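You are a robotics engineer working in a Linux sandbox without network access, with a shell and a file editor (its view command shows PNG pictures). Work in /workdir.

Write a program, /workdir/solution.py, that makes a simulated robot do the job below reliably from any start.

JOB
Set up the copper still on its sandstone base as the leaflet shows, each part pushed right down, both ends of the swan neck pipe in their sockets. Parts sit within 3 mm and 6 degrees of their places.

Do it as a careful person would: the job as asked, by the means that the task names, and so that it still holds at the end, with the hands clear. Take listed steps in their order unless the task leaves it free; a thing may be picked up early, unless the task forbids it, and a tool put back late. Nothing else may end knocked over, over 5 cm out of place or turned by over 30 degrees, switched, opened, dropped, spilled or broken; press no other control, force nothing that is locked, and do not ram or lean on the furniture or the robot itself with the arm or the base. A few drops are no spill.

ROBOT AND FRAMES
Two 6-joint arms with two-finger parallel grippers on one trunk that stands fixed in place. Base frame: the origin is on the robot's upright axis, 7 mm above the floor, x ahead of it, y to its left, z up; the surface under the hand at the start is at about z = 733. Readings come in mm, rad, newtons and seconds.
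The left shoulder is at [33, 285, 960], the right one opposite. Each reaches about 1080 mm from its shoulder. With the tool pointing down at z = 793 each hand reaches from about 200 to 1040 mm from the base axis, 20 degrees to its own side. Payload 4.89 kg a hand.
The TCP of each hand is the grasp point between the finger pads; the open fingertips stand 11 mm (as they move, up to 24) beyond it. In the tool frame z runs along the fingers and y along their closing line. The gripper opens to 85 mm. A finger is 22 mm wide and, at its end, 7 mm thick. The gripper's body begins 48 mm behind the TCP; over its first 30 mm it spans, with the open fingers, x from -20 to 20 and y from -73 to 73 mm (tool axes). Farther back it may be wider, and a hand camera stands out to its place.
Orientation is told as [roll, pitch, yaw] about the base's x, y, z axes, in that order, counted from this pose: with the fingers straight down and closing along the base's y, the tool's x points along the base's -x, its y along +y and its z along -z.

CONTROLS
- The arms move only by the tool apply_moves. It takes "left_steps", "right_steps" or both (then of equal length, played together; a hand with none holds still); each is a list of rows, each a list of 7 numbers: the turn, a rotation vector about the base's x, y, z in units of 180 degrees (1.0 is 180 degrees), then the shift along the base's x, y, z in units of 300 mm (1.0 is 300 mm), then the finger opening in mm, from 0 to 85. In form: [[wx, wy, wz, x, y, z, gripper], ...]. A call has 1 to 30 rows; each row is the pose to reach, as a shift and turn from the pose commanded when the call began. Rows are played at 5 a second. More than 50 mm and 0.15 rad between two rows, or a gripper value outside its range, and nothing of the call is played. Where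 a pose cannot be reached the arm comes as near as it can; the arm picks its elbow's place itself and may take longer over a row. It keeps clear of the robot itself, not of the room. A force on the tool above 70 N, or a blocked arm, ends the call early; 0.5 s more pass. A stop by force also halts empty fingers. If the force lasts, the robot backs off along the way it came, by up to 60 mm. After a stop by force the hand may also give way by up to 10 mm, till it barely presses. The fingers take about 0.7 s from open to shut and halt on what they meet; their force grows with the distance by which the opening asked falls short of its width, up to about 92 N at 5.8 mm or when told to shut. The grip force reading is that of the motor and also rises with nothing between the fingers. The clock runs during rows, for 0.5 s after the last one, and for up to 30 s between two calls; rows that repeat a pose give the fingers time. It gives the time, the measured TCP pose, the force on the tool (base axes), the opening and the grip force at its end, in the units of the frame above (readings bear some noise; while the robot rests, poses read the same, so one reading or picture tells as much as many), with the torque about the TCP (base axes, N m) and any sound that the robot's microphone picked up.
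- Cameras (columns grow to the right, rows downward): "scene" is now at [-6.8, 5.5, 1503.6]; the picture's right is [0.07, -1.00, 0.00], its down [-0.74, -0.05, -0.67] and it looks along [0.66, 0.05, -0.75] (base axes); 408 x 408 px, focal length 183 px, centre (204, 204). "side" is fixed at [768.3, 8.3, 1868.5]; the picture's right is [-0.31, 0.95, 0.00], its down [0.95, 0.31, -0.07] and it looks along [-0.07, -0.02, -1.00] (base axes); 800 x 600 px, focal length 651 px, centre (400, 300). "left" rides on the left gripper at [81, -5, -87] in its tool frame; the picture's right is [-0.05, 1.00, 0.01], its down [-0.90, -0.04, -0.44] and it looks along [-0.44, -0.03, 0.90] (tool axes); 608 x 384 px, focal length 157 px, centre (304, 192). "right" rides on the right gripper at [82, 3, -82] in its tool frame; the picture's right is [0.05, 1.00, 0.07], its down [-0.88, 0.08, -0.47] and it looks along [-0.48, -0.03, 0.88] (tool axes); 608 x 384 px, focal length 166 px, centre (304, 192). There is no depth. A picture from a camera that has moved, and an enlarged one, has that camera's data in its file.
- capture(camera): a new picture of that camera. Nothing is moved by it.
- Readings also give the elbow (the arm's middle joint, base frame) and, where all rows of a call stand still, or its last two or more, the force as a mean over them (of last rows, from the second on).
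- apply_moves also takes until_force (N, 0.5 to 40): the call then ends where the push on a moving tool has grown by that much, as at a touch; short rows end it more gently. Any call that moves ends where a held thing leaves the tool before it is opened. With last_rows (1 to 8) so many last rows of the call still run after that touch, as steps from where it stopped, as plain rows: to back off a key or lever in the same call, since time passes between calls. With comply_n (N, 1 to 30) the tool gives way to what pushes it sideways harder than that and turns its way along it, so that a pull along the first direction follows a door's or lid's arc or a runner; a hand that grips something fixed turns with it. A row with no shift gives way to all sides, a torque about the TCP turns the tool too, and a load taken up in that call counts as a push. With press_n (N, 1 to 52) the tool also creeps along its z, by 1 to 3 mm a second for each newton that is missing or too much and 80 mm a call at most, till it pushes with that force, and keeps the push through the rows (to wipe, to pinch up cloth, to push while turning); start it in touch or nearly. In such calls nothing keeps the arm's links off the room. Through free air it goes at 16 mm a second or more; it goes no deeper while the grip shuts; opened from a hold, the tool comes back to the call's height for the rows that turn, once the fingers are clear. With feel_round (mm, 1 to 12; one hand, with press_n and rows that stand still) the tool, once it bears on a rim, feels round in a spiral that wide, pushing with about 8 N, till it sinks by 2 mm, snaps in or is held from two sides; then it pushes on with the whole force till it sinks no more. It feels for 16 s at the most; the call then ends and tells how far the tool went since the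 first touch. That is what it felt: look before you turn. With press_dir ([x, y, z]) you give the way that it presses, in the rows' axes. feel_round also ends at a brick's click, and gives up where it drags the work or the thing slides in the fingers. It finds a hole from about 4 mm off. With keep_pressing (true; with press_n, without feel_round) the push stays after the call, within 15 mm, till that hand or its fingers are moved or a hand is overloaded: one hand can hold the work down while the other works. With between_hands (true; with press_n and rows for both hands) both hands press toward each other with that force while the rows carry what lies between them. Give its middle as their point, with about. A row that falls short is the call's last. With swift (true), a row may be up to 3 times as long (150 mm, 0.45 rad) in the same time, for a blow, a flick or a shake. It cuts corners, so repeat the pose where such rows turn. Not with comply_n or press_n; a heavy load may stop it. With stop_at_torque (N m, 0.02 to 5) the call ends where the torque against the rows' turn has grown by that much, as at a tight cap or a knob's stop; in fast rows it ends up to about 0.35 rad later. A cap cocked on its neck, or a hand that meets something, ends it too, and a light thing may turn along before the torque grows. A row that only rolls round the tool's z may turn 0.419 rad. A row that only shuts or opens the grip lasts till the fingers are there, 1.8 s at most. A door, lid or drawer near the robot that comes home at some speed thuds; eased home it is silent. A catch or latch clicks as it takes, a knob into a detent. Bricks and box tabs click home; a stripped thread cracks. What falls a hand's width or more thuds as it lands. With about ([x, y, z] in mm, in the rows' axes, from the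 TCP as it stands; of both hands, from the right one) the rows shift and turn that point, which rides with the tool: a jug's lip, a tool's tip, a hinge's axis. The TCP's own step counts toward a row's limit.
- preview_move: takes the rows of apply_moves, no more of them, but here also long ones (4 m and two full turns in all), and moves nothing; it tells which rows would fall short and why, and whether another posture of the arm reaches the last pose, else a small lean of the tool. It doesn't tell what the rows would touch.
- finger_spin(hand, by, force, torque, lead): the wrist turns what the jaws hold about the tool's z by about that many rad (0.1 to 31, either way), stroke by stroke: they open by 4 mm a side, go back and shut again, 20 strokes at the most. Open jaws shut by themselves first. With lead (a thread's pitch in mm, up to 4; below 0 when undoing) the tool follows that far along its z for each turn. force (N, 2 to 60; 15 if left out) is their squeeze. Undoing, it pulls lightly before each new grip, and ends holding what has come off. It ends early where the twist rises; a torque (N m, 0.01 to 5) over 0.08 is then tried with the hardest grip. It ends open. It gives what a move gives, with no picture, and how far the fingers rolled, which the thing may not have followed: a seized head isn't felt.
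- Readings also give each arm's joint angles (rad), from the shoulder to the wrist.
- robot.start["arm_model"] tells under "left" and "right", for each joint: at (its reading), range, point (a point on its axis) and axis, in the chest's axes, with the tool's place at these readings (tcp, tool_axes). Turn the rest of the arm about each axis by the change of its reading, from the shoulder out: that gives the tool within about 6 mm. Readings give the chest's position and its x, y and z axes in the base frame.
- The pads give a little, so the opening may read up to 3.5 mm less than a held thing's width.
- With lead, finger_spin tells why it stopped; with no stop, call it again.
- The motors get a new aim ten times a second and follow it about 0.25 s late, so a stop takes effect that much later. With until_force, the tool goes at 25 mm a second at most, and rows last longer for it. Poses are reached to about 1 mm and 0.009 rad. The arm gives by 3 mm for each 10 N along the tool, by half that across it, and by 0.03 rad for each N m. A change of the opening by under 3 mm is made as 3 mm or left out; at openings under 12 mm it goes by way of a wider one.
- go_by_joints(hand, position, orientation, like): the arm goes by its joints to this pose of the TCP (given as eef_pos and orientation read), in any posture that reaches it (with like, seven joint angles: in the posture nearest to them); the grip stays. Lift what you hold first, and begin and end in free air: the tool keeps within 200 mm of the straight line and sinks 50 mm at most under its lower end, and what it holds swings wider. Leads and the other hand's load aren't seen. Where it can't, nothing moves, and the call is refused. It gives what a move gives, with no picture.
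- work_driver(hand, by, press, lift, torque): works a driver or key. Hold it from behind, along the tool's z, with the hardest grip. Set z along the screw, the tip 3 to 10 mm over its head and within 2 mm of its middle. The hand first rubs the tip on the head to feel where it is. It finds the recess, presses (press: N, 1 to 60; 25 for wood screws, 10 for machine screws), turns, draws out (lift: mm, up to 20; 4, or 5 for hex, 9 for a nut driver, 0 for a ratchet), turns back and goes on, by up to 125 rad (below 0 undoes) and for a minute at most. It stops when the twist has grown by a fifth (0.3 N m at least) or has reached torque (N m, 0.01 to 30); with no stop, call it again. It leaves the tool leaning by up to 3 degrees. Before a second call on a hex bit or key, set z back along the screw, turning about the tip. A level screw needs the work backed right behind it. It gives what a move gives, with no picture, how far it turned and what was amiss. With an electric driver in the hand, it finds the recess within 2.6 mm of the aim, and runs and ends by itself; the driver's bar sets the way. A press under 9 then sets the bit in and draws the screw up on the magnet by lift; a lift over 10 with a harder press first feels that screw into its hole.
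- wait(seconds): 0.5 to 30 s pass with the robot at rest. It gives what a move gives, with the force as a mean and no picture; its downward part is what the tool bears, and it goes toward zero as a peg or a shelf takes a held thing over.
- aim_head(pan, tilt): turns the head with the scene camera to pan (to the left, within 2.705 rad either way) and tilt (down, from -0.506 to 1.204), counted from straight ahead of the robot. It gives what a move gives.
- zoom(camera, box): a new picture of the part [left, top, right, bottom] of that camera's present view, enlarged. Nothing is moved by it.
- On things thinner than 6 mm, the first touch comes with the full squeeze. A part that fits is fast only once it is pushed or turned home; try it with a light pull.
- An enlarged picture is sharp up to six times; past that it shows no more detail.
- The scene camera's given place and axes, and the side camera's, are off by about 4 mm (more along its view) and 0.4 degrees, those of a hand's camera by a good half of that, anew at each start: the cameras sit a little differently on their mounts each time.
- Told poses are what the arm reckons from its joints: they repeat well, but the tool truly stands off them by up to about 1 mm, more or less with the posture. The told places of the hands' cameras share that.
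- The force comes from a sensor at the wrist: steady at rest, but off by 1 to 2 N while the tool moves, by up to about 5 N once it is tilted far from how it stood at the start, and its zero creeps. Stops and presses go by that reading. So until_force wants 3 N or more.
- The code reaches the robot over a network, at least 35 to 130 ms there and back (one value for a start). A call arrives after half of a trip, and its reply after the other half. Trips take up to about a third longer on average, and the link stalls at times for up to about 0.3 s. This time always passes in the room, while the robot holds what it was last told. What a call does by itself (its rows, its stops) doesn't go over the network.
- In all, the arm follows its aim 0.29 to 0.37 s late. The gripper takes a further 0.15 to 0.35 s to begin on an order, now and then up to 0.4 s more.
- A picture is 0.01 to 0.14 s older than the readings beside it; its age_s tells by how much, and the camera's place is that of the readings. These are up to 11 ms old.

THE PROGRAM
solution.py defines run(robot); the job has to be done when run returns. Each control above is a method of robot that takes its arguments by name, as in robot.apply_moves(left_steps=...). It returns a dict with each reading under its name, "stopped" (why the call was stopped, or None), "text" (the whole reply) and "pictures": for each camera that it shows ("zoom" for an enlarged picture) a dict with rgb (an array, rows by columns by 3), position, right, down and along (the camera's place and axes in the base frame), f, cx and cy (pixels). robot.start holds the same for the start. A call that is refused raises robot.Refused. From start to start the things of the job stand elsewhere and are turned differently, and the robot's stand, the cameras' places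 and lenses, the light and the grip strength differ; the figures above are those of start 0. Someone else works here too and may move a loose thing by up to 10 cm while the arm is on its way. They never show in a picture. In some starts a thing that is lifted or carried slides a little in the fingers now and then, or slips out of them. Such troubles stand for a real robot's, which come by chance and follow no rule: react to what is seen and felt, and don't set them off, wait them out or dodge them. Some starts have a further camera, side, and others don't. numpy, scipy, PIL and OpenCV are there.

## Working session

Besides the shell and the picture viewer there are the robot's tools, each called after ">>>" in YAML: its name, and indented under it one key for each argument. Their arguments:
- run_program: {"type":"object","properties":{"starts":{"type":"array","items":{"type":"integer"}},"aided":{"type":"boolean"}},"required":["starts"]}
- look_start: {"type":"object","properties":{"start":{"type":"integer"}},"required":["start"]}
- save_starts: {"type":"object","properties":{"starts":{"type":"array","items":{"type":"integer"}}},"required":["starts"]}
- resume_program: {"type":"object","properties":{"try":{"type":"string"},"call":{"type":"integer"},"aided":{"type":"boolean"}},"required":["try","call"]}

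Start 0 reads:
time_s: 0.0
left_eef_pos: [526.6, 191.0, 996.9]
left_orientation: [0.0, 0.001, 0.002]
left_force: [0.0, 0.0, 0.0]
left_moment: [0.0, 0.0, 0.0]
left_width: 85.1
left_gripper_force: 0.1
left_joint angles: [0.195, 0.091, 0.0, 1.857, 1.946, 1.571, 0.197]
left_elbow: [96.1, 406.0, 1383.1]
right_eef_pos: [521.7, -205.9, 1047.7]
right_orientation: [0.0, 0.0, 0.0]
right_force: [0.0, 0.0, 0.0]
right_moment: [0.0, 0.0, 0.0]
right_width: 85.1
right_gripper_force: 0.1
right_joint angles: [0.168, 0.024, 0.0, 1.791, 1.817, 1.571, 0.168]
right_elbow: [68.9, -411.0, 1385.0]
chest position: [0.0, 0.0, 960.0]
chest axes: [[1.0, 0.0, 0.0], [0.0, 1.0, 0.0], [0.0, 0.0, 1.0]]
head pan, tilt: [0.07, 0.843]
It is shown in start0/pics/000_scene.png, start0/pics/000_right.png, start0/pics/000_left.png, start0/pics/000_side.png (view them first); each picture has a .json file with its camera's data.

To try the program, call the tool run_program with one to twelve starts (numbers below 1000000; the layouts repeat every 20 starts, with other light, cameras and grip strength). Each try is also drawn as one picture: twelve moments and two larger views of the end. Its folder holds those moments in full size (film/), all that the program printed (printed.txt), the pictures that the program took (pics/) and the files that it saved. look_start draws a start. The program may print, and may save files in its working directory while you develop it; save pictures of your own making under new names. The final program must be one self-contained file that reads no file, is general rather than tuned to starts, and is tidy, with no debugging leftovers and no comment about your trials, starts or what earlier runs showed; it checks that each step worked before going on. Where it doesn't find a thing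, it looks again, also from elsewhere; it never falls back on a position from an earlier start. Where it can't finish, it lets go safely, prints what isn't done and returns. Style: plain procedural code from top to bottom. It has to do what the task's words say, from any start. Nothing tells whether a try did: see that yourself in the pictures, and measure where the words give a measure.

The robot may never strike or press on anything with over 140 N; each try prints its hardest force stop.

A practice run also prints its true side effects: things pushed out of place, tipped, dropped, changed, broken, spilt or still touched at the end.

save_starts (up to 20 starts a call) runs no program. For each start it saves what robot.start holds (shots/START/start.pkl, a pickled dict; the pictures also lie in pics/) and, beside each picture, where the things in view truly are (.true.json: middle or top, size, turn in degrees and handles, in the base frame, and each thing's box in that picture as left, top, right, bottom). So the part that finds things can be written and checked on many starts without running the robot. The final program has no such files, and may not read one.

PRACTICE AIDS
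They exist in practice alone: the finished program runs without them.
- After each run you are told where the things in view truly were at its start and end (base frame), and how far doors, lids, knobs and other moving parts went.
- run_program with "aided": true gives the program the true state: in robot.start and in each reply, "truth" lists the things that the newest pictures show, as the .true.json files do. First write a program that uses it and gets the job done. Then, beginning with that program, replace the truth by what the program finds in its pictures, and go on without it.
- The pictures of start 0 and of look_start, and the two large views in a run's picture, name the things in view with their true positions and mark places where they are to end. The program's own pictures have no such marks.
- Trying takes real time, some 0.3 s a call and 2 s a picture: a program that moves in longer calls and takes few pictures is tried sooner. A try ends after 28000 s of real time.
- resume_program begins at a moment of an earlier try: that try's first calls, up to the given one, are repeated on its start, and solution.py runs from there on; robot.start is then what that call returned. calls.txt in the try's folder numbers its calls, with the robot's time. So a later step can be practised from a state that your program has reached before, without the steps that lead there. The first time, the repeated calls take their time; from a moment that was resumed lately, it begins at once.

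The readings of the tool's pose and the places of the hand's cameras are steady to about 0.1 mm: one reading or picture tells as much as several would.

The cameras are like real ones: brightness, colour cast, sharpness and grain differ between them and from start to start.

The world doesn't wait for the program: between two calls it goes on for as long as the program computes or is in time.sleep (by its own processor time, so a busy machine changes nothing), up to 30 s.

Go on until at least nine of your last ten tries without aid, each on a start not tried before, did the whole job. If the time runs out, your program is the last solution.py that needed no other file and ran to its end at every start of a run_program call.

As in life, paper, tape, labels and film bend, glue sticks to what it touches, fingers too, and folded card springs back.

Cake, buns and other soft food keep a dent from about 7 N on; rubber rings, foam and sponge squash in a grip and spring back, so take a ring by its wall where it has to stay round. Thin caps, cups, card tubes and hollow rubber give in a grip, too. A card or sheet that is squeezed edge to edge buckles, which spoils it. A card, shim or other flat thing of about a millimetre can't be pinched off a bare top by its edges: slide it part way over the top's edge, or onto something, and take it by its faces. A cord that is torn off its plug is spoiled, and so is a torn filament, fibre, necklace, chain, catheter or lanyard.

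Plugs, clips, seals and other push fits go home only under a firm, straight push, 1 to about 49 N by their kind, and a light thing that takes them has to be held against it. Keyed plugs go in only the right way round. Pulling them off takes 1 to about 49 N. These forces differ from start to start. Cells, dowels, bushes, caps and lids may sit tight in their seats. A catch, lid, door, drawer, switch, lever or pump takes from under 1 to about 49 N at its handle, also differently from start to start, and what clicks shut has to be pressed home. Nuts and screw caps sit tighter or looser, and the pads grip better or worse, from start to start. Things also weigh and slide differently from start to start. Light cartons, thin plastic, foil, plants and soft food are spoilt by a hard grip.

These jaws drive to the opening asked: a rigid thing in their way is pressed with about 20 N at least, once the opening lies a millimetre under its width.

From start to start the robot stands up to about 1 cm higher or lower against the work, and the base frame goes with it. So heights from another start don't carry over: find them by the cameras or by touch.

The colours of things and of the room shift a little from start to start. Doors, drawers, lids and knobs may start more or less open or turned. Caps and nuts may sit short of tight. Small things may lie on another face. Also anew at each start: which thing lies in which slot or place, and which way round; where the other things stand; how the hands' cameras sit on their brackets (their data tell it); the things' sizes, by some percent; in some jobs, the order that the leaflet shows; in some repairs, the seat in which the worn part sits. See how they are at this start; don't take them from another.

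```bash
cd /workdir; ls -laR . | head -50; cat start0/pics/*.json; nproc; python3 --version
```

```text
.:
total 16
drwxr-xr-x  4 agent agent 4096 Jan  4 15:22 .
drwxr-xr-x 22 root  root  4096 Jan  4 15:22 ..
drwxr-xr-x  2 agent agent 4096 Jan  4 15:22 pics
drwxr-xr-x  3 agent agent 4096 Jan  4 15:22 start0

./pics:
total 8
drwxr-xr-x 2 agent agent 4096 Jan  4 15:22 .
drwxr-xr-x 4 agent agent 4096 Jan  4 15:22 ..

./start0:
total 12
drwxr-xr-x 3 agent agent 4096 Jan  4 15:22 .
drwxr-xr-x 4 agent agent 4096 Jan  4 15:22 ..
drwxr-xr-x 2 agent agent 4096 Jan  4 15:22 pics

./start0/pics:
total 1468
drwxr-xr-x 2 agent agent   4096 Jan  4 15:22 .
drwxr-xr-x 3 agent agent   4096 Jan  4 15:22 ..
-rw-r--r-- 1 agent agent    197 Jan  1  1970 000_left.json
-rw-r--r-- 1 agent agent 321855 Jan  1  1970 000_left.png
-rw-r--r-- 1 agent agent    199 Jan  1  1970 000_right.json
-rw-r--r-- 1 agent agent 318811 Jan  1  1970 000_right.png
-rw-r--r-- 1 agent agent    192 Jan  1  1970 000_scene.json
-rw-r--r-- 1 agent agent 258322 Jan  1  1970 000_scene.png
-rw-r--r-- 1 agent agent    193 Jan  1  1970 000_side.json
-rw-r--r-- 1 agent agent 573177 Jan  1  1970 000_side.png
{"position": [445.3, 187.8, 1083.8], "right": [0.0447, 0.9989, -0.0113], "down": [0.8958, -0.0351, 0.443], "along": [0.4421, -0.0299, -0.8964], "f": 157.0, "cx": 304.0, "cy": 192.0, "age_s": 0.043}{"position": [439.7, -201.7, 1130.4], "right": [-0.0508, 0.9965, -0.0662], "down": [0.8759, 0.0763, 0.4765], "along": [0.4799, -0.0338, -0.8767], "f": 165.7, "cx": 304.0, "cy": 192.0, "age_s": 0.023}{"position": [-6.8, 5.5, 1503.6], "right": [0.069, -0.9976, 0.0], "down": [-0.7444, -0.0515, -0.6657], "along": [0.6641, 0.0459, -0.7462], "f": 183.1, "cx": 204.0, "cy": 204.0, "age_s": 0.014}{"position": [768.3, 8.3, 1868.5], "right":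 [-0.3061, 0.952, 0.0], "down": [0.9495, 0.3053, -0.0726], "along": [-0.0691, -0.0222, -0.9974], "f": 651.4, "cx": 400.0, "cy": 300.0, "age_s": 0.073}2
Python 3.13.15
```

View /workdir/start0/pics/000_scene.png

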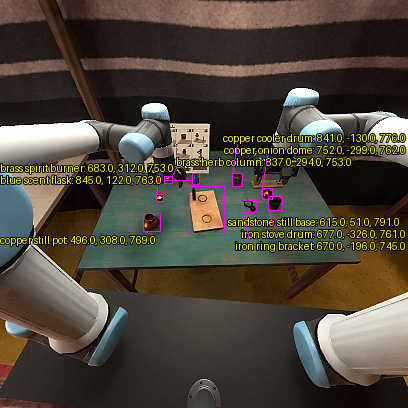

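View /workdir/start0/pics/000_side.png

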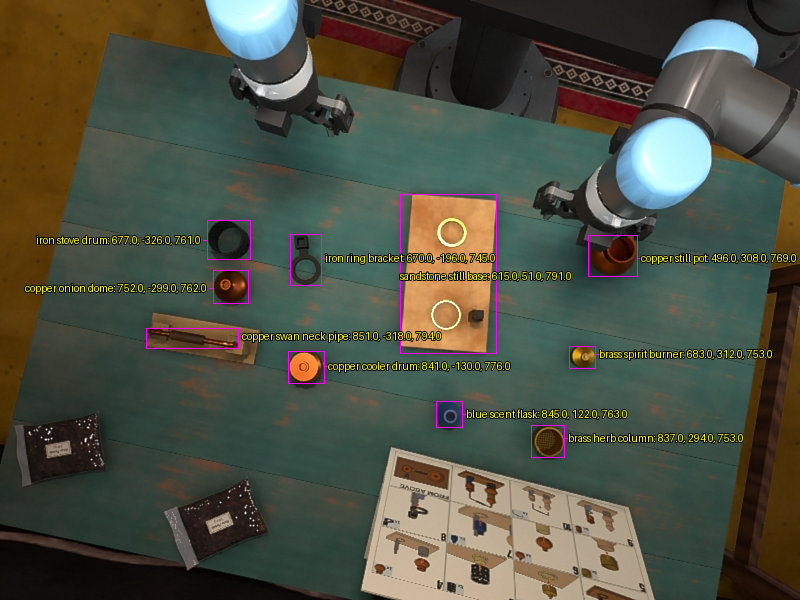

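View /workdir/start0/pics/000_left.png

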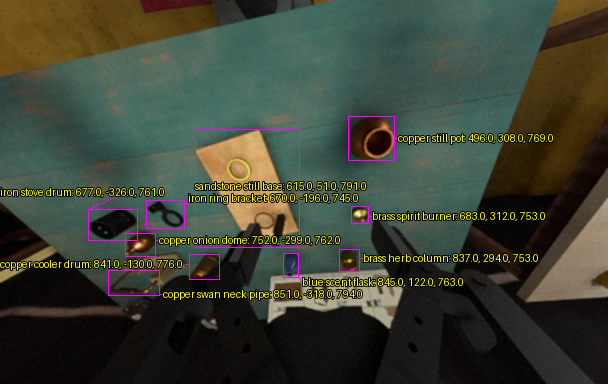

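View /workdir/start0/pics/000_right.png

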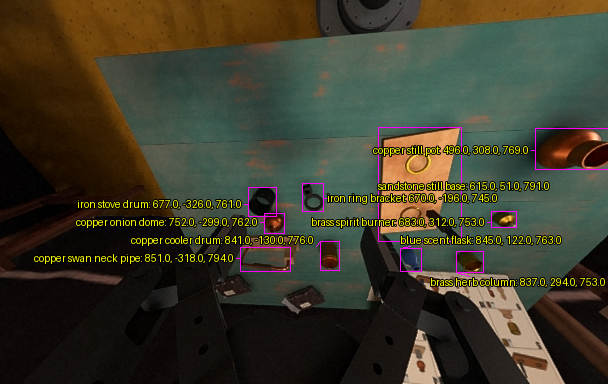

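>>> save_starts:
  starts: [0,1,2,3,4,5,6,7,8,9,10,11,12,13,14,15,16,17,18,19]

```text
shots/0: start.pkl, pics/000_scene.true.json, pics/000_right.true.json, pics/000_left.true.json, pics/000_side.true.json
shots/1: start.pkl, pics/000_scene.true.json, pics/000_right.true.json, pics/000_left.true.json, pics/000_side.true.json
shots/2: start.pkl, pics/000_scene.true.json, pics/000_right.true.json, pics/000_left.true.json, pics/000_side.true.json
shots/3: start.pkl, pics/000_scene.true.json, pics/000_right.true.json, pics/000_left.true.json, pics/000_side.true.json
shots/4: start.pkl, pics/000_scene.true.json, pics/000_right.true.json, pics/000_left.true.json, pics/000_side.true.json
shots/5: start.pkl, pics/000_scene.true.json, pics/000_right.true.json, pics/000_left.true.json, pics/000_side.true.json
shots/6: start.pkl, pics/000_scene.true.json, pics/000_right.true.json, pics/000_left.true.json, pics/000_side.true.json
shots/7: start.pkl, pics/000_scene.true.json, pics/000_right.true.json, pics/000_left.true.json, pics/000_side.true.json
shots/8: start.pkl, pics/000_scene.true.json, pics/000_right.true.json, pics/000_left.true.json, pics/000_side.true.json
shots/9: start.pkl, pics/000_scene.true.json, pics/000_right.true.json, pics/000_left.true.json, pics/000_side.true.json
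shots/10: start.pkl, pics/000_scene.true.json, pics/000_right.true.json, pics/000_left.true.json, pics/000_side.true.json
shots/11: start.pkl, pics/000_scene.true.json, pics/000_right.true.json, pics/000_left.true.json, pics/000_side.true.json
shots/12: start.pkl, pics/000_scene.true.json, pics/000_right.true.json, pics/000_left.true.json, pics/000_side.true.json
shots/13: start.pkl, pics/000_scene.true.json, pics/000_right.true.json, pics/000_left.true.json, pics/000_side.true.json
shots/14: start.pkl, pics/000_scene.true.json, pics/000_right.true.json, pics/000_left.true.json, pics/000_side.true.json
shots/15: start.pkl, pics/000_scene.true.json, pics/000_right.true.json, pics/000_left.true.json, pics/000_side.true.json
shots/16: start.pkl, pics/000_scene.true.json, pics/000_right.true.json, pics/000_left.true.json, pics/000_side.true.json
shots/17: start.pkl, pics/000_scene.true.json, pics/000_right.true.json, pics/000_left.true.json, pics/000_side.true.json
shots/18: start.pkl, pics/000_scene.true.json, pics/000_right.true.json, pics/000_left.true.json, pics/000_side.true.json
shots/19: start.pkl, pics/000_scene.true.json, pics/000_right.true.json, pics/000_left.true.json, pics/000_side.true.json
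```

```bash
cd /workdir; ls -R shots | head -40; cat shots/0/pics/*scene*.true.json; python3 -c "
import pickle
d=pickle.load(open('shots/0/start.pkl','rb'))
for k,v in d.items():
    if k!='pictures': print(k,v)
print({k:list(v.keys()) for k,v in d['pictures'].items()})
"; pip list 2>/dev/null; free -g
```

```text
shots:
0
1
10
11
12
13
14
15
16
17
18
19
2
3
4
5
6
7
8
9

shots/0:
pics
start.pkl

shots/0/pics:
000_left.json
000_left.png
000_left.true.json
000_right.json
000_right.png
000_right.true.json
000_scene.json
000_scene.png
000_scene.true.json
000_side.json
000_side.png
000_side.true.json

{"time_s": 0.0, "things": [{"name": "sandstone still base", "centre": [615.0, 51.0, 791.0], "size": [266.0, 148.0, 116.0], "yaw": 13.0, "tilt": 0, "foot_top_z": [733.0, 849.0], "box": [189, 186, 224, 233]}, {"name": "brass spirit burner", "centre": [683.0, 312.0, 753.0], "size": [37.0, 37.0, 39.0], "yaw": -31.0, "tilt": 0, "foot_top_z": [733.0, 772.0], "box": [156, 194, 163, 201]}, {"name": "iron stove drum", "centre": [677.0, -326.0, 761.0], "size": [59.0, 59.0, 55.0], "yaw": 131.0, "tilt": 0, "foot_top_z": [733.0, 788.0], "box": [268, 196, 282, 210]}, {"name": "copper still pot", "centre": [496.0, 308.0, 769.0], "size": [83.0, 83.0, 73.0], "yaw": -66.0, "tilt": 0, "foot_top_z": [733.0, 806.0], "box": [143, 213, 160, 231]}, {"name": "brass herb column", "centre": [837.0, 294.0, 753.0], "size": [48.0, 48.0, 39.0], "yaw": 11.0, "tilt": 0, "foot_top_z": [733.0, 772.0], "box": [164, 176, 172, 183]}, {"name": "copper onion dome", "centre": [752.0, -299.0, 762.0], "size": [57.0, 57.0, 57.0], "yaw": -13.0, "tilt": 0, "foot_top_z": [733.0, 790.0], "box": [262, 188, 272, 199]}, {"name": "blue scent flask", "centre": [845.0, 122.0, 763.0], "size": [41.0, 41.0, 59.0], "yaw": 152.0, "tilt":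 0, "foot_top_z": [733.0, 792.0], "box": [192, 173, 199, 184]}, {"name": "iron ring bracket", "centre": [670.0, -196.0, 745.0], "size": [53.0, 85.0, 24.0], "yaw": 115.0, "tilt": 0, "foot_top_z": [733.0, 757.0], "box": [243, 200, 256, 212]}, {"name": "copper cooler drum", "centre": [841.0, -130.0, 776.0], "size": [51.0, 51.0, 86.0], "yaw": -4.0, "tilt": 0, "foot_top_z": [733.0, 819.0], "box": [232, 173, 242, 186]}, {"name": "copper swan neck pipe", "centre": [851.0, -318.0, 794.0], "size": [152.0, 16.0, 95.0], "yaw": -82.0, "tilt": 0, "foot_top_z": [747.0, 841.0]}]}stopped None
text time_s: 0.0
left_eef_pos: [526.6, 191.0, 996.9]
left_orientation: [0.0, 0.001, 0.002]
left_force: [0.0, 0.0, 0.0]
left_moment: [0.0, 0.0, 0.0]
left_width: 85.1
left_gripper_force: 0.1
left_joint angles: [0.195, 0.091, 0.0, 1.857, 1.946, 1.571, 0.197]
left_elbow: [96.1, 406.0, 1383.1]
right_eef_pos: [521.7, -205.9, 1047.7]
right_orientation: [0.0, 0.0, 0.0]
right_force: [0.0, 0.0, 0.0]
right_moment: [0.0, 0.0, 0.0]
right_width: 85.1
right_gripper_force: 0.1
right_joint angles: [0.168, 0.024, 0.0, 1.791, 1.817, 1.571, 0.168]
right_elbow: [68.9, -411.0, 1385.0]
chest position: [0.0, 0.0, 960.0]
chest axes: [[1.0, 0.0, 0.0], [0.0, 1.0, 0.0], [0.0, 0.0, 1.0]]
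head pan, tilt: [0.07, 0.843]
time_s 0.0
left_eef_pos [526.6, 191.0, 996.9]
left_orientation [0.0, 0.001, 0.002]
left_force [0.0, 0.0, 0.0]
left_moment [0.0, 0.0, 0.0]
left_width 85.1
left_gripper_force 0.1
left_joint angles [0.195, 0.091, 0.0, 1.857, 1.946, 1.571, 0.197]
left_elbow [96.1, 406.0, 1383.1]
right_eef_pos [521.7, -205.9, 1047.7]
right_orientation [0.0, 0.0, 0.0]
right_force [0.0, 0.0, 0.0]
right_moment [0.0, 0.0, 0.0]
right_width 85.1
right_gripper_force 0.1
right_joint angles [0.168, 0.024, 0.0, 1.791, 1.817, 1.571, 0.168]
right_elbow [68.9, -411.0, 1385.0]
chest position [0.0, 0.0, 960.0]
chest axes [[1.0, 0.0, 0.0], [0.0, 1.0, 0.0], [0.0, 0.0, 1.0]]
head pan, tilt [0.07, 0.843]
arm_model {'left': {'at': [0.19548, 0.08988, 0.0, 1.8579, 1.94622, 1.57097, 0.19635], 'range': [[-2.96706, 2.96706], [-1.65806, 1.95477], [0.0, 0.0], [0.03491, 2.86234], [-1.15192, 4.76475], [-2.96706, 2.96706], [-3.05433, 3.05433]], 'point': [[60.0, 420.0, 0.0], [33.2, 284.6, 0.0], [33.2, 284.6, 0.0], [96.1, 405.7, 423.3], [453.6, 334.9, 279.0], [428.9, 210.3, 279.0], [526.9, 191.0, 178.8]], 'axis': [[0.0, 0.0, -1.0], [0.1943, 0.9809, 0.0], [0.0, 0.0, 0.0], [0.1943, 0.9809, 0.0], [-0.1943, -0.9809, 0.0], [0.9809, -0.1943, -0.0017], [0.0016, -0.0006, 1.0]], 'slides': [False, False, False, False, False, False, False], 'tcp': [526.6, 191.0, 36.7], 'tool_axes': [[-1.0, -0.0009, 0.0016], [-0.0009, 1.0, 0.0006], [-0.0016, 0.0006, -1.0]]}, 'right': {'at': [0.1679, 0.02443, 0.0, 1.79158, 1.81671, 1.57115, 0.1679], 'range': [[-2.96706, 2.96706], [-1.65806, 1.95477], [0.0, 0.0], [0.03491, 2.86234], [-1.15192, 4.76475], [-2.96706, 2.96706], [-3.05433, 3.05433]], 'point': [[60.0, -420.0, 0.0], [36.9, -283.9, 0.0], [36.9, -283.9, 0.0], [69.1, -411.4, 424.9], [444.0, -347.8, 329.7], [422.8, -222.6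, 329.7], [521.4, -205.9, 229.8]], 'axis': [[0.0, 0.0, 1.0], [-0.1672, 0.9859, 0.0], [0.0, 0.0, 0.0], [-0.1672, 0.9859, 0.0], [0.1672, -0.9859, 0.0], [-0.9859, -0.1672, -0.0006], [0.0007, -0.0002, -1.0]], 'slides': [False, False, False, False, False, False, False], 'tcp': [521.5, -205.9, 87.7], 'tool_axes': [[-1.0, 0.0, -0.0007], [0.0, 1.0, -0.0002], [0.0007, -0.0002, -1.0]]}}
{'scene': ['position', 'right', 'down', 'along', 'f', 'cx', 'cy', 'age_s', 'rgb'], 'right': ['position', 'right', 'down', 'along', 'f', 'cx', 'cy', 'age_s', 'rgb'], 'left': ['position', 'right', 'down', 'along', 'f', 'cx', 'cy', 'age_s', 'rgb'], 'side': ['position', 'right', 'down', 'along', 'f', 'cx', 'cy', 'age_s', 'rgb']}
               total        used        free      shared  buff/cache   available
Mem:               3           0           3           0           0           3
Swap:              0           0           0
```

```bash
cd /workdir; cat > tr.py <<'E'
import json,glob,pickle
def truth(s):
    T={}
    for f in glob.glob(f'shots/{s}/pics/*.true.json'):
        for t in json.load(open(f))['things']: T[t['name']]=t
    return T
if __name__=='__main__':
    A={}
    for s in range(20):
        for n,t in truth(s).items(): A.setdefault(n,[]).append((s,t))
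    for n,l in A.items():
        print(n)
        for s,t in l: print('  ',s,*[int(x) for x in t['centre']],'|',*[int(x) for x in t['size']],'|',int(t['yaw']),t['tilt'],*[int(x) for x in t['foot_top_z']],[k for k in t if k not in('name','centre','size','yaw','tilt','foot_top_z','box')] or '', end=' ;')
        print()
E
python3 tr.py; python3 -c "
import numpy,scipy,cv2,PIL;print(numpy.__version__,scipy.__version__,cv2.__version__,PIL.__version__)
import pkgutil;print([m.name for m in pkgutil.iter_modules() if 'site-packages' in str(m.module_finder)])"; which gcc g++ cc clang
python3 -c "
from PIL import Image
W=Image.new('RGB',(1600,1200))
for i,s in enumerate([1,2,3,4]):
    W.paste(Image.open(f'shots/{s}/pics/000_side.png'),((i%2)*800,(i//2)*600))
W.save('/tmp/a.png')"
```

```text
sandstone still base
   0 615 51 791 | 266 148 116 | 13 0 733 849  ;   1 635 -2 800 | 254 141 111 | -76 0 744 856  ;   2 663 31 796 | 289 160 126 | 166 0 732 859  ;   3 698 -29 810 | 287 159 125 | -95 0 747 873  ;   4 674 2 793 | 253 141 111 | -5 0 738 848  ;   5 718 -103 800 | 259 144 113 | -82 0 743 856  ;   6 784 -88 812 | 289 161 126 | -83 0 749 876  ;   7 727 101 800 | 282 157 123 | -92 0 738 862  ;   8 605 -94 792 | 282 157 123 | 174 0 730 853  ;   9 589 243 803 | 268 149 117 | -121 0 745 862  ;   10 701 122 805 | 252 140 110 | -69 0 750 860  ;   11 643 31 806 | 284 158 124 | -79 0 743 868  ;   12 793 -54 800 | 253 140 110 | -70 0 745 855  ;   13 605 -15 801 | 276 153 121 | -175 0 740 861  ;   14 745 204 793 | 252 140 110 | -159 0 738 848  ;   15 563 -12 810 | 285 159 125 | -118 0 747 872  ;   16 527 56 805 | 276 153 121 | -126 0 744 865  ;   17 678 109 794 | 283 157 124 | -117 0 732 856  ;   18 614 33 803 | 268 149 117 | -101 0 744 861  ;   19 668 -19 806 | 279 155 122 | -175 0 745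 867  ;
brass spirit burner
   0 683 312 753 | 37 37 39 | -31 0 733 772  ;   1 554 -371 763 | 36 36 38 | -168 0 744 782  ;   2 454 -10 754 | 41 41 43 | -142 0 732 775  ;   3 826 -47 769 | 40 40 42 | 164 0 747 790  ;   4 858 279 756 | 36 36 38 | -122 0 738 775  ;   5 782 230 762 | 36 36 38 | 146 0 743 782  ;   6 559 -83 771 | 41 41 43 | -1 0 749 792  ;   7 612 61 759 | 40 40 42 | 101 0 738 780  ;   8 513 -445 751 | 40 40 42 | -179 0 730 772  ;   9 828 434 764 | 38 38 40 | 139 0 745 784  ;   10 751 485 768 | 35 35 37 | -53 0 750 787  ;   11 469 102 764 | 40 40 42 | -57 0 743 786  ;   12 641 162 763 | 36 36 37 | 129 0 745 782  ;   13 699 273 761 | 39 39 41 | 71 0 740 781  ;   14 664 -275 757 | 35 35 37 | 82 0 738 776  ;   15 590 -374 768 | 40 40 42 | 49 0 747 790  ;   16 627 413 765 | 39 39 41 | -162 0 744 785  ;   17 479 232 753 | 40 40 42 | 169 0 732 774  ;   18 547 243 764 | 38 38 40 | 163 0 744 784  ;   19 584 -320 765 | 39 39 41 | 159 0 745 786  ;
iron stove drum
   0 677 -326 761 | 59 59 55 | 131 0 733 788  ;   1 561 223 771 | 56 56 53 | -82 0 744 797  ;   2 793 314 762 | 64 64 60 | 143 0 732 792  ;   3 686 -300 777 | 63 63 59 | -14 0 747 807  ;   4 631 324 764 | 56 56 53 | 5 0 738 790  ;   5 881 -190 770 | 57 57 54 | -174 0 743 797  ;   6 655 -238 779 | 64 64 60 | 30 0 749 809  ;   7 675 434 768 | 62 62 59 | 97 0 738 797  ;   8 861 -179 759 | 62 62 58 | -37 0 730 789  ;   9 611 -207 772 | 59 59 56 | 166 0 745 800  ;   10 619 -273 776 | 56 56 52 | -173 0 750 802  ;   11 684 -239 773 | 63 63 59 | 34 0 743 802  ;   12 987 -106 771 | 56 56 52 | -11 0 745 797  ;   13 843 75 769 | 61 61 57 | 71 0 740 797  ;   14 772 62 764 | 56 56 52 | 80 0 738 791  ;   15 865 -210 777 | 63 63 59 | -96 0 747 806  ;   16 749 85 773 | 61 61 57 | -44 0 744 802  ;   17 683 487 762 | 62 62 59 |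 -98 0 732 791  ;   18 484 47 772 | 59 59 56 | 10 0 744 800  ;   19 743 299 774 | 62 62 58 | -105 0 745 803  ;
copper still pot
   0 496 308 769 | 83 83 73 | -66 0 733 806  ;   1 570 414 779 | 79 79 70 | -95 0 744 814  ;   2 613 486 772 | 90 90 79 | -59 0 732 812  ;   3 611 262 787 | 89 89 79 | -85 0 747 826  ;   4 535 289 772 | 79 79 69 | 57 0 738 807  ;   5 688 -455 779 | 80 80 71 | -26 0 743 814  ;   6 610 -339 789 | 90 90 79 | 22 0 749 828  ;   7 602 315 777 | 88 88 77 | -163 0 738 816  ;   8 549 95 769 | 88 88 77 | 43 0 730 807  ;   9 642 -42 781 | 83 83 73 | -152 0 745 818  ;   10 689 -158 784 | 78 78 69 | 119 0 750 819  ;   11 645 400 782 | 88 88 78 | 88 0 743 821  ;   12 792 359 779 | 79 79 69 | -146 0 745 814  ;   13 621 458 778 | 86 86 76 | 11 0 740 816  ;   14 857 418 773 | 78 78 69 | 28 0 738 807  ;   15 689 412 786 | 89 89 78 | 179 0 747 826  ;   16 446 481 782 | 86 86 76 | 122 0 744 820  ;   17 632 356 771 | 88 88 78 | 37 0 732 810  ;   18 538 372 781 | 83 83 73 | -152 0 744 817  ;   19 819 193 783 | 87 87 77 | 86 0 745 821  ;
brass herb column
   0 837 294 753 | 48 48 39 | 11 0 733 772  ;   1 780 122 763 | 46 46 38 | -11 0 744 782  ;   2 411 181 754 | 52 52 43 | -88 0 732 775  ;   3 596 172 769 | 52 52 42 | -76 0 747 790  ;   4 760 249 756 | 46 46 38 | -160 0 738 775  ;   5 807 70 762 | 47 47 38 | -114 0 743 782  ;   6 716 177 771 | 52 52 43 | -103 0 749 792  ;   7 778 -151 759 | 51 51 42 | 139 0 738 780  ;   8 685 98 751 | 51 51 42 | -114 0 730 772  ;   9 813 134 764 | 49 49 40 | 58 0 745 784  ;   10 526 -250 768 | 46 46 37 | 92 0 750 787  ;   11 786 -116 764 | 52 52 42 | 23 0 743 786  ;   12 608 -240 763 | 46 46 37 | -43 0 745 782  ;   13 731 -243 761 | 50 50 41 | -156 0 740 781  ;   14 556 364 757 | 46 46 37 | -62 0 738 776  ;   15 612 -268 768 | 52 52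 42 | -65 0 747 790  ;   16 346 152 765 | 50 50 41 | -68 0 744 785  ;   17 551 -195 753 | 51 51 42 | -69 0 732 774  ;   18 697 261 764 | 49 49 40 | 26 0 744 784  ;   19 580 -247 765 | 51 51 41 | 78 0 745 786  ;
copper onion dome
   0 752 -299 762 | 57 57 57 | -13 0 733 790  ;   1 843 -27 772 | 55 55 55 | 35 0 744 799  ;   2 674 -202 763 | 62 62 62 | -155 0 732 794  ;   3 856 99 778 | 62 62 62 | -86 0 747 809  ;   4 716 -174 765 | 54 54 54 | -1 0 738 792  ;   5 499 288 771 | 56 56 56 | -95 0 743 799  ;   6 1015 -304 780 | 62 62 62 | -17 0 749 811  ;   7 893 230 769 | 61 61 61 | 26 0 738 799  ;   8 566 220 760 | 61 61 61 | -179 0 730 791  ;   9 730 520 773 | 58 58 58 | 166 0 745 802  ;   10 743 358 777 | 54 54 54 | 97 0 750 804  ;   11 765 165 774 | 61 61 61 | 74 0 743 804  ;   12 876 311 772 | 54 54 54 | 74 0 745 799  ;   13 640 -358 770 | 59 59 59 | -45 0 740 800  ;   14 910 -77 765 | 54 54 54 | -158 0 738 792  ;   15 758 -18 778 | 61 61 61 | -114 0 747 809  ;   16 477 -151 774 | 59 59 59 | -136 0 744 804  ;   17 461 390 763 | 61 61 61 | -17 0 732 793  ;   18 478 -254 773 | 58 58 58 | 91 0 744 802  ;   19 731 -189 775 | 60 60 60 | -55 0 745 805  ;
blue scent flask
   0 845 122 763 | 41 41 59 | 152 0 733 792  ;   1 478 232 773 | 40 40 57 | -130 0 744 801  ;   2 525 262 764 | 45 45 64 | 34 0 732 797  ;   3 463 -12 779 | 45 45 64 | -148 0 747 811  ;   4 524 -291 766 | 39 39 56 | 146 0 738 794  ;   5 576 -203 772 | 40 40 57 | 113 0 743 801  ;   6 622 114 781 | 45 45 64 | -111 0 749 813  ;   7 534 -345 770 | 44 44 63 | 149 0 738 801  ;   8 890 233 762 | 44 44 63 | -138 0 730 793  ;   9 866 -282 774 | 42 42 59 | -77 0 745 804  ;   10 484 129 778 | 39 39 56 | 148 0 750 806  ;   11 393 -234 775 | 44 44 63 | 78 0 743 807  ;   12 823 198 773 | 39 39 56 | 124 0 745 801  ;   13 654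 -198 771 | 43 43 61 | 113 0 740 802  ;   14 686 544 766 | 39 39 56 | 28 0 738 794  ;   15 776 199 779 | 44 44 63 | -138 0 747 811  ;   16 636 -121 775 | 43 43 61 | 132 0 744 806  ;   17 474 28 764 | 44 44 63 | 17 0 732 795  ;   18 686 -386 774 | 42 42 60 | -101 0 744 804  ;   19 483 133 776 | 43 43 62 | -126 0 745 807  ;
iron ring bracket
   0 670 -196 745 | 53 85 24 | 115 0 733 757  ;   1 560 -249 756 | 51 81 23 | 87 0 745 767  ;   2 586 -363 745 | 58 92 26 | 35 0 732 758  ;   3 510 -150 760 | 57 91 25 | -7 0 747 773  ;   4 962 -128 749 | 51 81 23 | 50 0 738 760  ;   5 644 -368 755 | 52 82 23 | 174 0 743 766  ;   6 930 -139 762 | 58 92 26 | -41 0 749 775  ;   7 651 -192 751 | 56 90 25 | -138 0 738 763  ;   8 515 -290 743 | 56 90 25 | -150 0 730 755  ;   9 506 -8 756 | 54 85 24 | -77 0 745 768  ;   10 575 -3 761 | 50 80 22 | -87 0 750 772  ;   11 467 -49 756 | 57 91 25 | 161 0 743 769  ;   12 769 -256 756 | 51 80 22 | -71 0 745 767  ;   13 482 -173 752 | 55 88 25 | -103 0 740 765  ;   14 577 -14 749 | 50 80 22 | -29 0 738 761  ;   15 415 -209 760 | 57 91 25 | 71 0 747 773  ;   16 343 -187 757 | 55 88 25 | -85 0 744 769  ;   17 709 -210 745 | 57 90 25 | -33 0 732 758  ;   18 750 -292 756 | 54 85 24 | 168 0 744 768  ;   19 496 -226 757 | 56 89 25 | -159 0 745 770  ;
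copper cooler drum
   0 841 -130 776 | 51 51 86 | -4 0 733 819  ;   1 510 -98 785 | 49 49 82 | -2 0 744 826  ;   2 459 -205 779 | 56 56 93 | 68 0 732 825  ;   3 503 -287 794 | 55 55 92 | -137 0 747 840  ;   4 639 -241 779 | 49 49 82 | 119 0 738 819  ;   5 576 69 785 | 50 50 83 | -27 0 743 827  ;   6 917 91 796 | 56 56 93 | -2 0 749 842  ;   7 772 292 784 | 54 54 91 | 76 0 738 829  ;   8 698 -265 776 | 54 54 91 | -112 0 730 821  ;   9 814 250 788 | 52 52 86 | -74 0 745 831  ;   10 429 293 790 | 48 48 81 | 128 0 750 831  ;   11 599 257 789 | 55 55 92 | 60 0 743 835  ;   12 711 -332 785 | 49 49 81 | -116 0 745 826  ;   13 789 235 785 | 53 53 89 | 0 0 740 829  ;   14 966 -19 779 | 48 48 81 | 123 0 738 819  ;   15 518 255 793 | 55 55 92 | 164 0 747 839  ;   16 661 -277 789 | 53 53 89 | 144 0 744 833  ;   17 410 -81 778 | 55 55 91 | -11 0 732 824  ;   18 422 -44 787 | 52 52 86 | 71 0 744 830  ;   19 633 208 790 | 54 54 90 | 135 0 745 835  ;
copper swan neck pipe
   0 851 -318 794 | 152 16 95 | -82 0 747 841  ;   1 670 -301 803 | 146 15 90 | -103 0 758 848  ;   2 813 -240 799 | 165 17 103 | -98 0 747 850  ;   3 807 -337 813 | 164 17 102 | -111 0 762 864  ;   4 786 -217 796 | 145 15 90 | -99 0 751 841  ;   5 833 -383 803 | 148 15 92 | -50 0 757 849  ;   6 908 -358 816 | 165 17 103 | -70 0 764 867  ;   7 957 -152 803 | 162 17 100 | -117 0 753 853  ;   8 851 -377 795 | 161 17 100 | -137 0 745 845  ;   9 894 -113 806 | 153 16 95 | -88 0 758 854  ;   10 916 -82 808 | 144 15 89 | -70 0 763 852  ;   11 817 -268 809 | 163 17 101 | -88 0 758 859  ;   12 922 -321 803 | 145 15 90 | -115 0 758 847  ;   13 849 -158 804 | 158 16 98 | -100 0 755 853  ;   14 767 -122 796 | 144 15 90 | -60 0 751 841  ;   15 745 -187 813 | 163 17 101 | -104 0 762 863  ;   16 748 -104 808 | 158 16 98 | -119 0 759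 857  ;   17 869 -125 797 | 162 17 101 | -58 0 747 848  ;   18 846 -201 806 | 153 16 95 | -63 0 758 853  ;   19 863 -300 809 | 160 17 99 | -82 0 759 858  ;
pipe holder
   1 670 -301 781 | 179 57 73 | -103 0 744 817  ;   2 813 -240 774 | 203 64 83 | -98 0 732 815  ;   3 807 -338 788 | 202 64 82 | -111 0 747 829  ;   4 786 -217 774 | 178 56 72 | -99 0 738 810  ;   5 833 -383 780 | 182 57 74 | -50 0 743 817  ;   6 908 -358 791 | 203 64 83 | -70 0 749 832  ;   8 851 -377 771 | 198 63 81 | -137 0 730 811  ;   9 894 -113 783 | 188 59 77 | -88 0 745 821  ;   11 817 -268 784 | 200 63 81 | -88 0 743 825  ;   13 849 -158 780 | 194 61 79 | -100 0 740 819  ;   15 745 -187 788 | 201 63 82 | -104 0 747 829  ;   16 748 -104 784 | 194 61 79 | -119 0 744 823  ;   17 869 -125 773 | 199 63 81 | -58 0 732 813  ;
leaflet
   2 980 283 867 | 425 195 269 | -85 0 732 1001  ;   9 1008 280 887 | 452 207 285 | -97 0 745 1030  ;   10 950 262 887 | 435 200 275 | -81 0 750 1025  ;   11 962 147 874 | 413 189 261 | -88 0 743 1004  ;   13 1059 175 881 | 444 204 281 | -92 0 740 1021  ;   15 999 225 887 | 441 202 279 | -91 0 747 1026  ;   17 933 241 863 | 414 190 262 | -89 0 732 994  ;   18 903 212 873 | 408 187 258 | -96 0 744 1002  ;
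bag of rose petals
   16 904 -400 764 | 145 103 40 | -62 0 744 784  ;
2.3.5 1.16.1 4.12.0 12.3.0
['OpenGL', 'PIL', 'absl', 'etils', 'fsspec', 'glfw', 'importlib_resources', 'mujoco', 'numpy', 'scipy', 'typing_extensions', 'zipp']which: no gcc in (/usr/local/sbin:/usr/local/bin:/usr/sbin:/usr/bin:/sbin:/bin)
which: no g++ in (/usr/local/sbin:/usr/local/bin:/usr/sbin:/usr/bin:/sbin:/bin)
which: no cc in (/usr/local/sbin:/usr/local/bin:/usr/sbin:/usr/bin:/sbin:/bin)
which: no clang in (/usr/local/sbin:/usr/local/bin:/usr/sbin:/usr/bin:/sbin:/bin)
```

View /tmp/a.png

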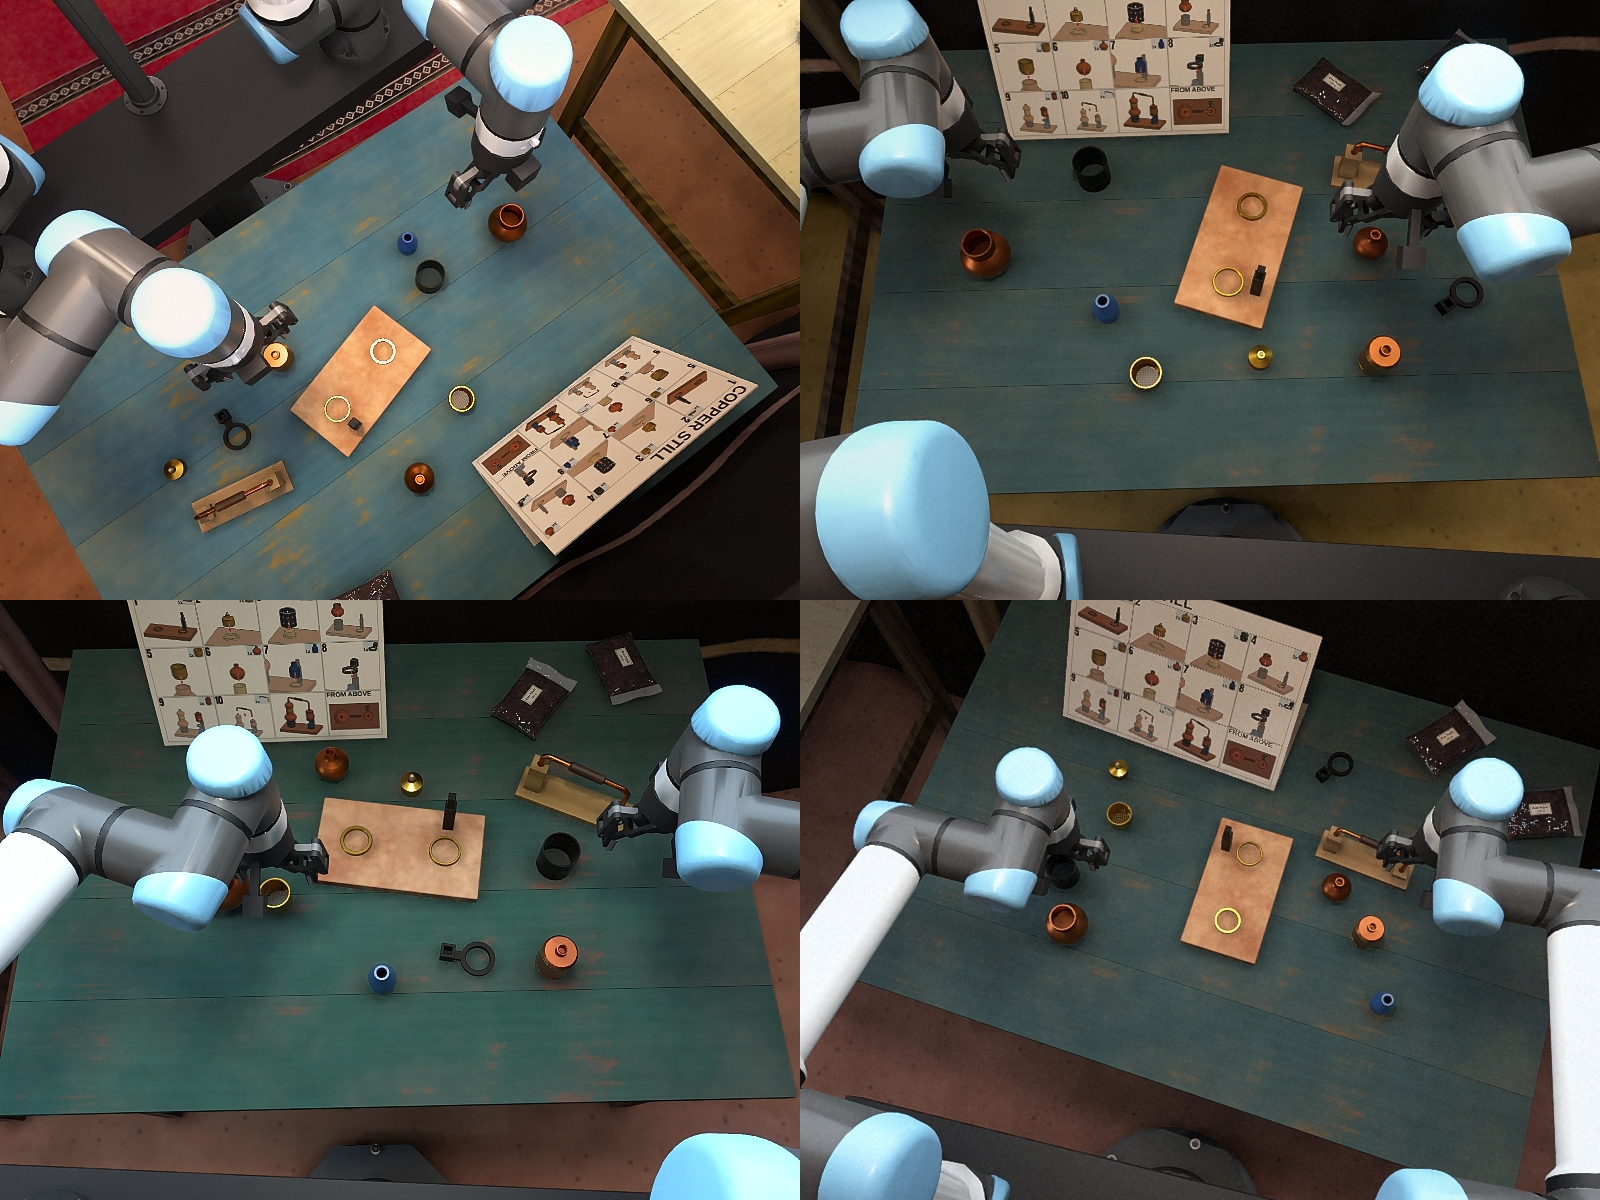

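```bash
cd /workdir; cat > solution.py <<'E'
import numpy as np, time
from PIL import Image
def proj(p,X):
    d=np.array(X)-np.array(p['position'])
    z=d@np.array(p['along'])
    return p['cx']+p['f']*(d@np.array(p['right']))/z, p['cy']+p['f']*(d@np.array(p['down']))/z
def run(robot):
    s=robot.start
    print(s['truth'])
    p=s['pictures']['scene']
    r=robot.zoom(camera='scene',box=[160,118,220,178])
    print(r['text']); print({k:v for k,v in r['pictures']['zoom'].items() if k!='rgb'}, r['pictures']['zoom']['rgb'].shape)
    Image.fromarray(r['pictures']['zoom']['rgb']).save('leaf.png')
    for t in s['truth']:
        u,v=proj(p,t['centre'])
        r=robot.zoom(camera='scene',box=[int(u-20),int(v-20),int(u+20),int(v+20)])
        print(t['name'],r['text']); print({k:v for k,v in r['pictures']['zoom'].items() if k!='rgb'}, r['pictures']['zoom']['rgb'].shape)
    r=robot.zoom(camera='left',box=[180,100,400,300])
    print(r['text']); print({k:v for k,v in r['pictures']['zoom'].items() if k!='rgb'}, r['pictures']['zoom']['rgb'].shape)
    r=robot.apply_moves(left_steps=[[0,0,0,0.1,0,0,85]])
    print(r['text'],r.keys(),r['pictures'].keys())
    r=robot.preview_move(left_steps=[[0,0,0,0.1,0,0,85],[0,0,0,3,0,0,85]])
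    print(r)
    r=robot.aim_head(pan=0.2,tilt=0.6)
    print(r['text'],r.keys(),r['pictures'].keys())
    r=robot.capture(camera='left')
    print(r['text'],r.keys(),r['pictures'].keys())
    print(dir(robot))
E
```

```text
(no output)
```

>>> run_program:
  starts: [0]
  aided: true

```text
start 0: the program ran to its end; ended at 3 s after 16 calls; force stops 0; side effects: none; picture: runs/002_start0/film.png
truly, at the start (base frame, mm): sandstone still base middle [615.0, 51.0, 791.0], turned 13.0 degrees; brass spirit burner middle [683.0, 312.0, 753.0], turned -31.0 degrees; iron stove drum middle [677.0, -326.0, 761.0], turned 131.0 degrees; copper still pot middle [496.0, 308.0, 769.0], turned -66.0 degrees; brass herb column middle [837.0, 294.0, 753.0], turned 11.0 degrees; copper onion dome middle [752.0, -299.0, 762.0], turned -13.0 degrees; blue scent flask middle [845.0, 122.0, 763.0], turned 152.0 degrees; iron ring bracket middle [670.0, -196.0, 745.0], turned 115.0 degrees; copper cooler drum middle [841.0, -130.0, 776.0], turned -4.0 degrees; copper swan neck pipe middle [851.0, -318.0, 794.0], turned -82.0 degrees
truly, at the end (base frame, mm): sandstone still base middle [615.0, 51.0, 791.0], turned 13.0 degrees; brass spirit burner middle [683.0, 312.0, 753.0], turned -31.0 degrees; iron stove drum middle [677.0, -326.0, 761.0], turned 131.0 degrees; copper still pot middle [496.0, 308.0, 769.0], turned -66.0 degrees; brass herb column middle [837.0, 294.0, 753.0], turned 11.0 degrees; copper onion dome middle [752.0, -299.0, 762.0], turned -13.0 degrees; blue scent flask middle [845.0, 122.0, 763.0], turned 152.0 degrees; iron ring bracket middle [670.0, -196.0, 745.0], turned 115.0 degrees; copper cooler drum middle [841.0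, -130.0, 776.0], turned -4.0 degrees; copper swan neck pipe middle [851.0, -318.0, 794.0], turned -82.0 degrees
9.0], 'yaw': 11.0, 'tilt': 0, 'foot_top_z': [733.0, 772.0]}, {'name': 'copper onion dome', 'centre': [752.0, -299.0, 762.0], 'size': [57.0, 57.0, 57.0], 'yaw': -13.0, 'tilt': 0, 'foot_top_z': [733.0, 790.0]}, {'name': 'blue scent flask', 'centre': [845.0, 122.0, 763.0], 'size': [41.0, 41.0, 59.0], 'yaw': 152.0, 'tilt': 0, 'foot_top_z': [733.0, 792.0]}, {'name': 'iron ring bracket', 'centre': [670.0, -196.0, 745.0], 'size': [53.0, 85.0, 24.0], 'yaw': 115.0, 'tilt': 0, 'foot_top_z': [733.0, 757.0]}, {'name': 'copper cooler drum', 'centre': [841.0, -130.0, 776.0], 'size': [51.0, 51.0, 86.0], 'yaw': -4.0, 'tilt': 0, 'foot_top_z': [733.0, 819.0]}, {'name': 'copper swan neck pipe', 'centre': [851.0, -318.0, 794.0], 'size': [152.0, 16.0, 95.0], 'yaw': -82.0, 'tilt': 0, 'foot_top_z': [747.0, 841.0]}], 'pictures': {}}
time_s: 2.7
left_eef_pos: [556.8, 191.0, 996.4]
left_orientation: [0.0, 0.001, 0.0]
left_force: [0.2, 0.3, 0.0]
left_moment: [-0.05, 0.02, 0.01]
left_width: 85.1
left_gripper_force: 0.0
left_joint angles: [0.185, 0.154, 0.0, 1.785, 1.939, 1.571, 0.185]
left_elbow: [123.0, 400.9, 1380.0]
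right_eef_pos: [521.8, -206.0, 1047.7]
right_orientation: [0.0, 0.0, 0.0]
right_force: [-0.5, -0.3, -1.1]
right_moment: [0.04, -0.08, 0.0]
right_width: 85.1
right_gripper_force: 0.1
right_joint angles: [0.168, 0.024, 0.0, 1.791, 1.817, 1.571, 0.168]
right_elbow: [68.9, -411.0, 1385.0]
chest position: [0.0, 0.0, 960.0]
chest axes: [[1.0, 0.0, 0.0], [0.0, 1.0, 0.0], [0.0, 0.0, 1.0]]
head pan, tilt: [0.201, 0.6] dict_keys(['stopped', 'text', 'time_s', 'left_eef_pos', 'left_orientation', 'left_force', 'left_moment', 'left_width', 'left_gripper_force', 'left_joint angles', 'left_elbow', 'right_eef_pos', 'right_orientation', 'right_force', 'right_moment', 'right_width', 'right_gripper_force', 'right_joint angles', 'right_elbow', 'chest position', 'chest axes', 'head pan, tilt', 'truth', 'pictures']) dict_keys([])
taken dict_keys(['stopped', 'text', 'taken', 'truth', 'pictures']) dict_keys(['left'])
['Refused', '__class__', '__copy__', '__deepcopy__', '__delattr__', '__dict__', '__dir__', '__doc__', '__eq__', '__firstlineno__', '__format__', '__ge__', '__getattr__', '__getattribute__', '__getstate__', '__gt__', '__hash__', '__init__', '__init_subclass__', '__le__', '__lt__', '__module__', '__ne__', '__new__', '__reduce__', '__reduce_ex__', '__repr__', '__setattr__', '__sizeof__', '__static_attributes__', '__str__', '__subclasshook__', '__weakref__', '_answer', '_n', 'start']
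```

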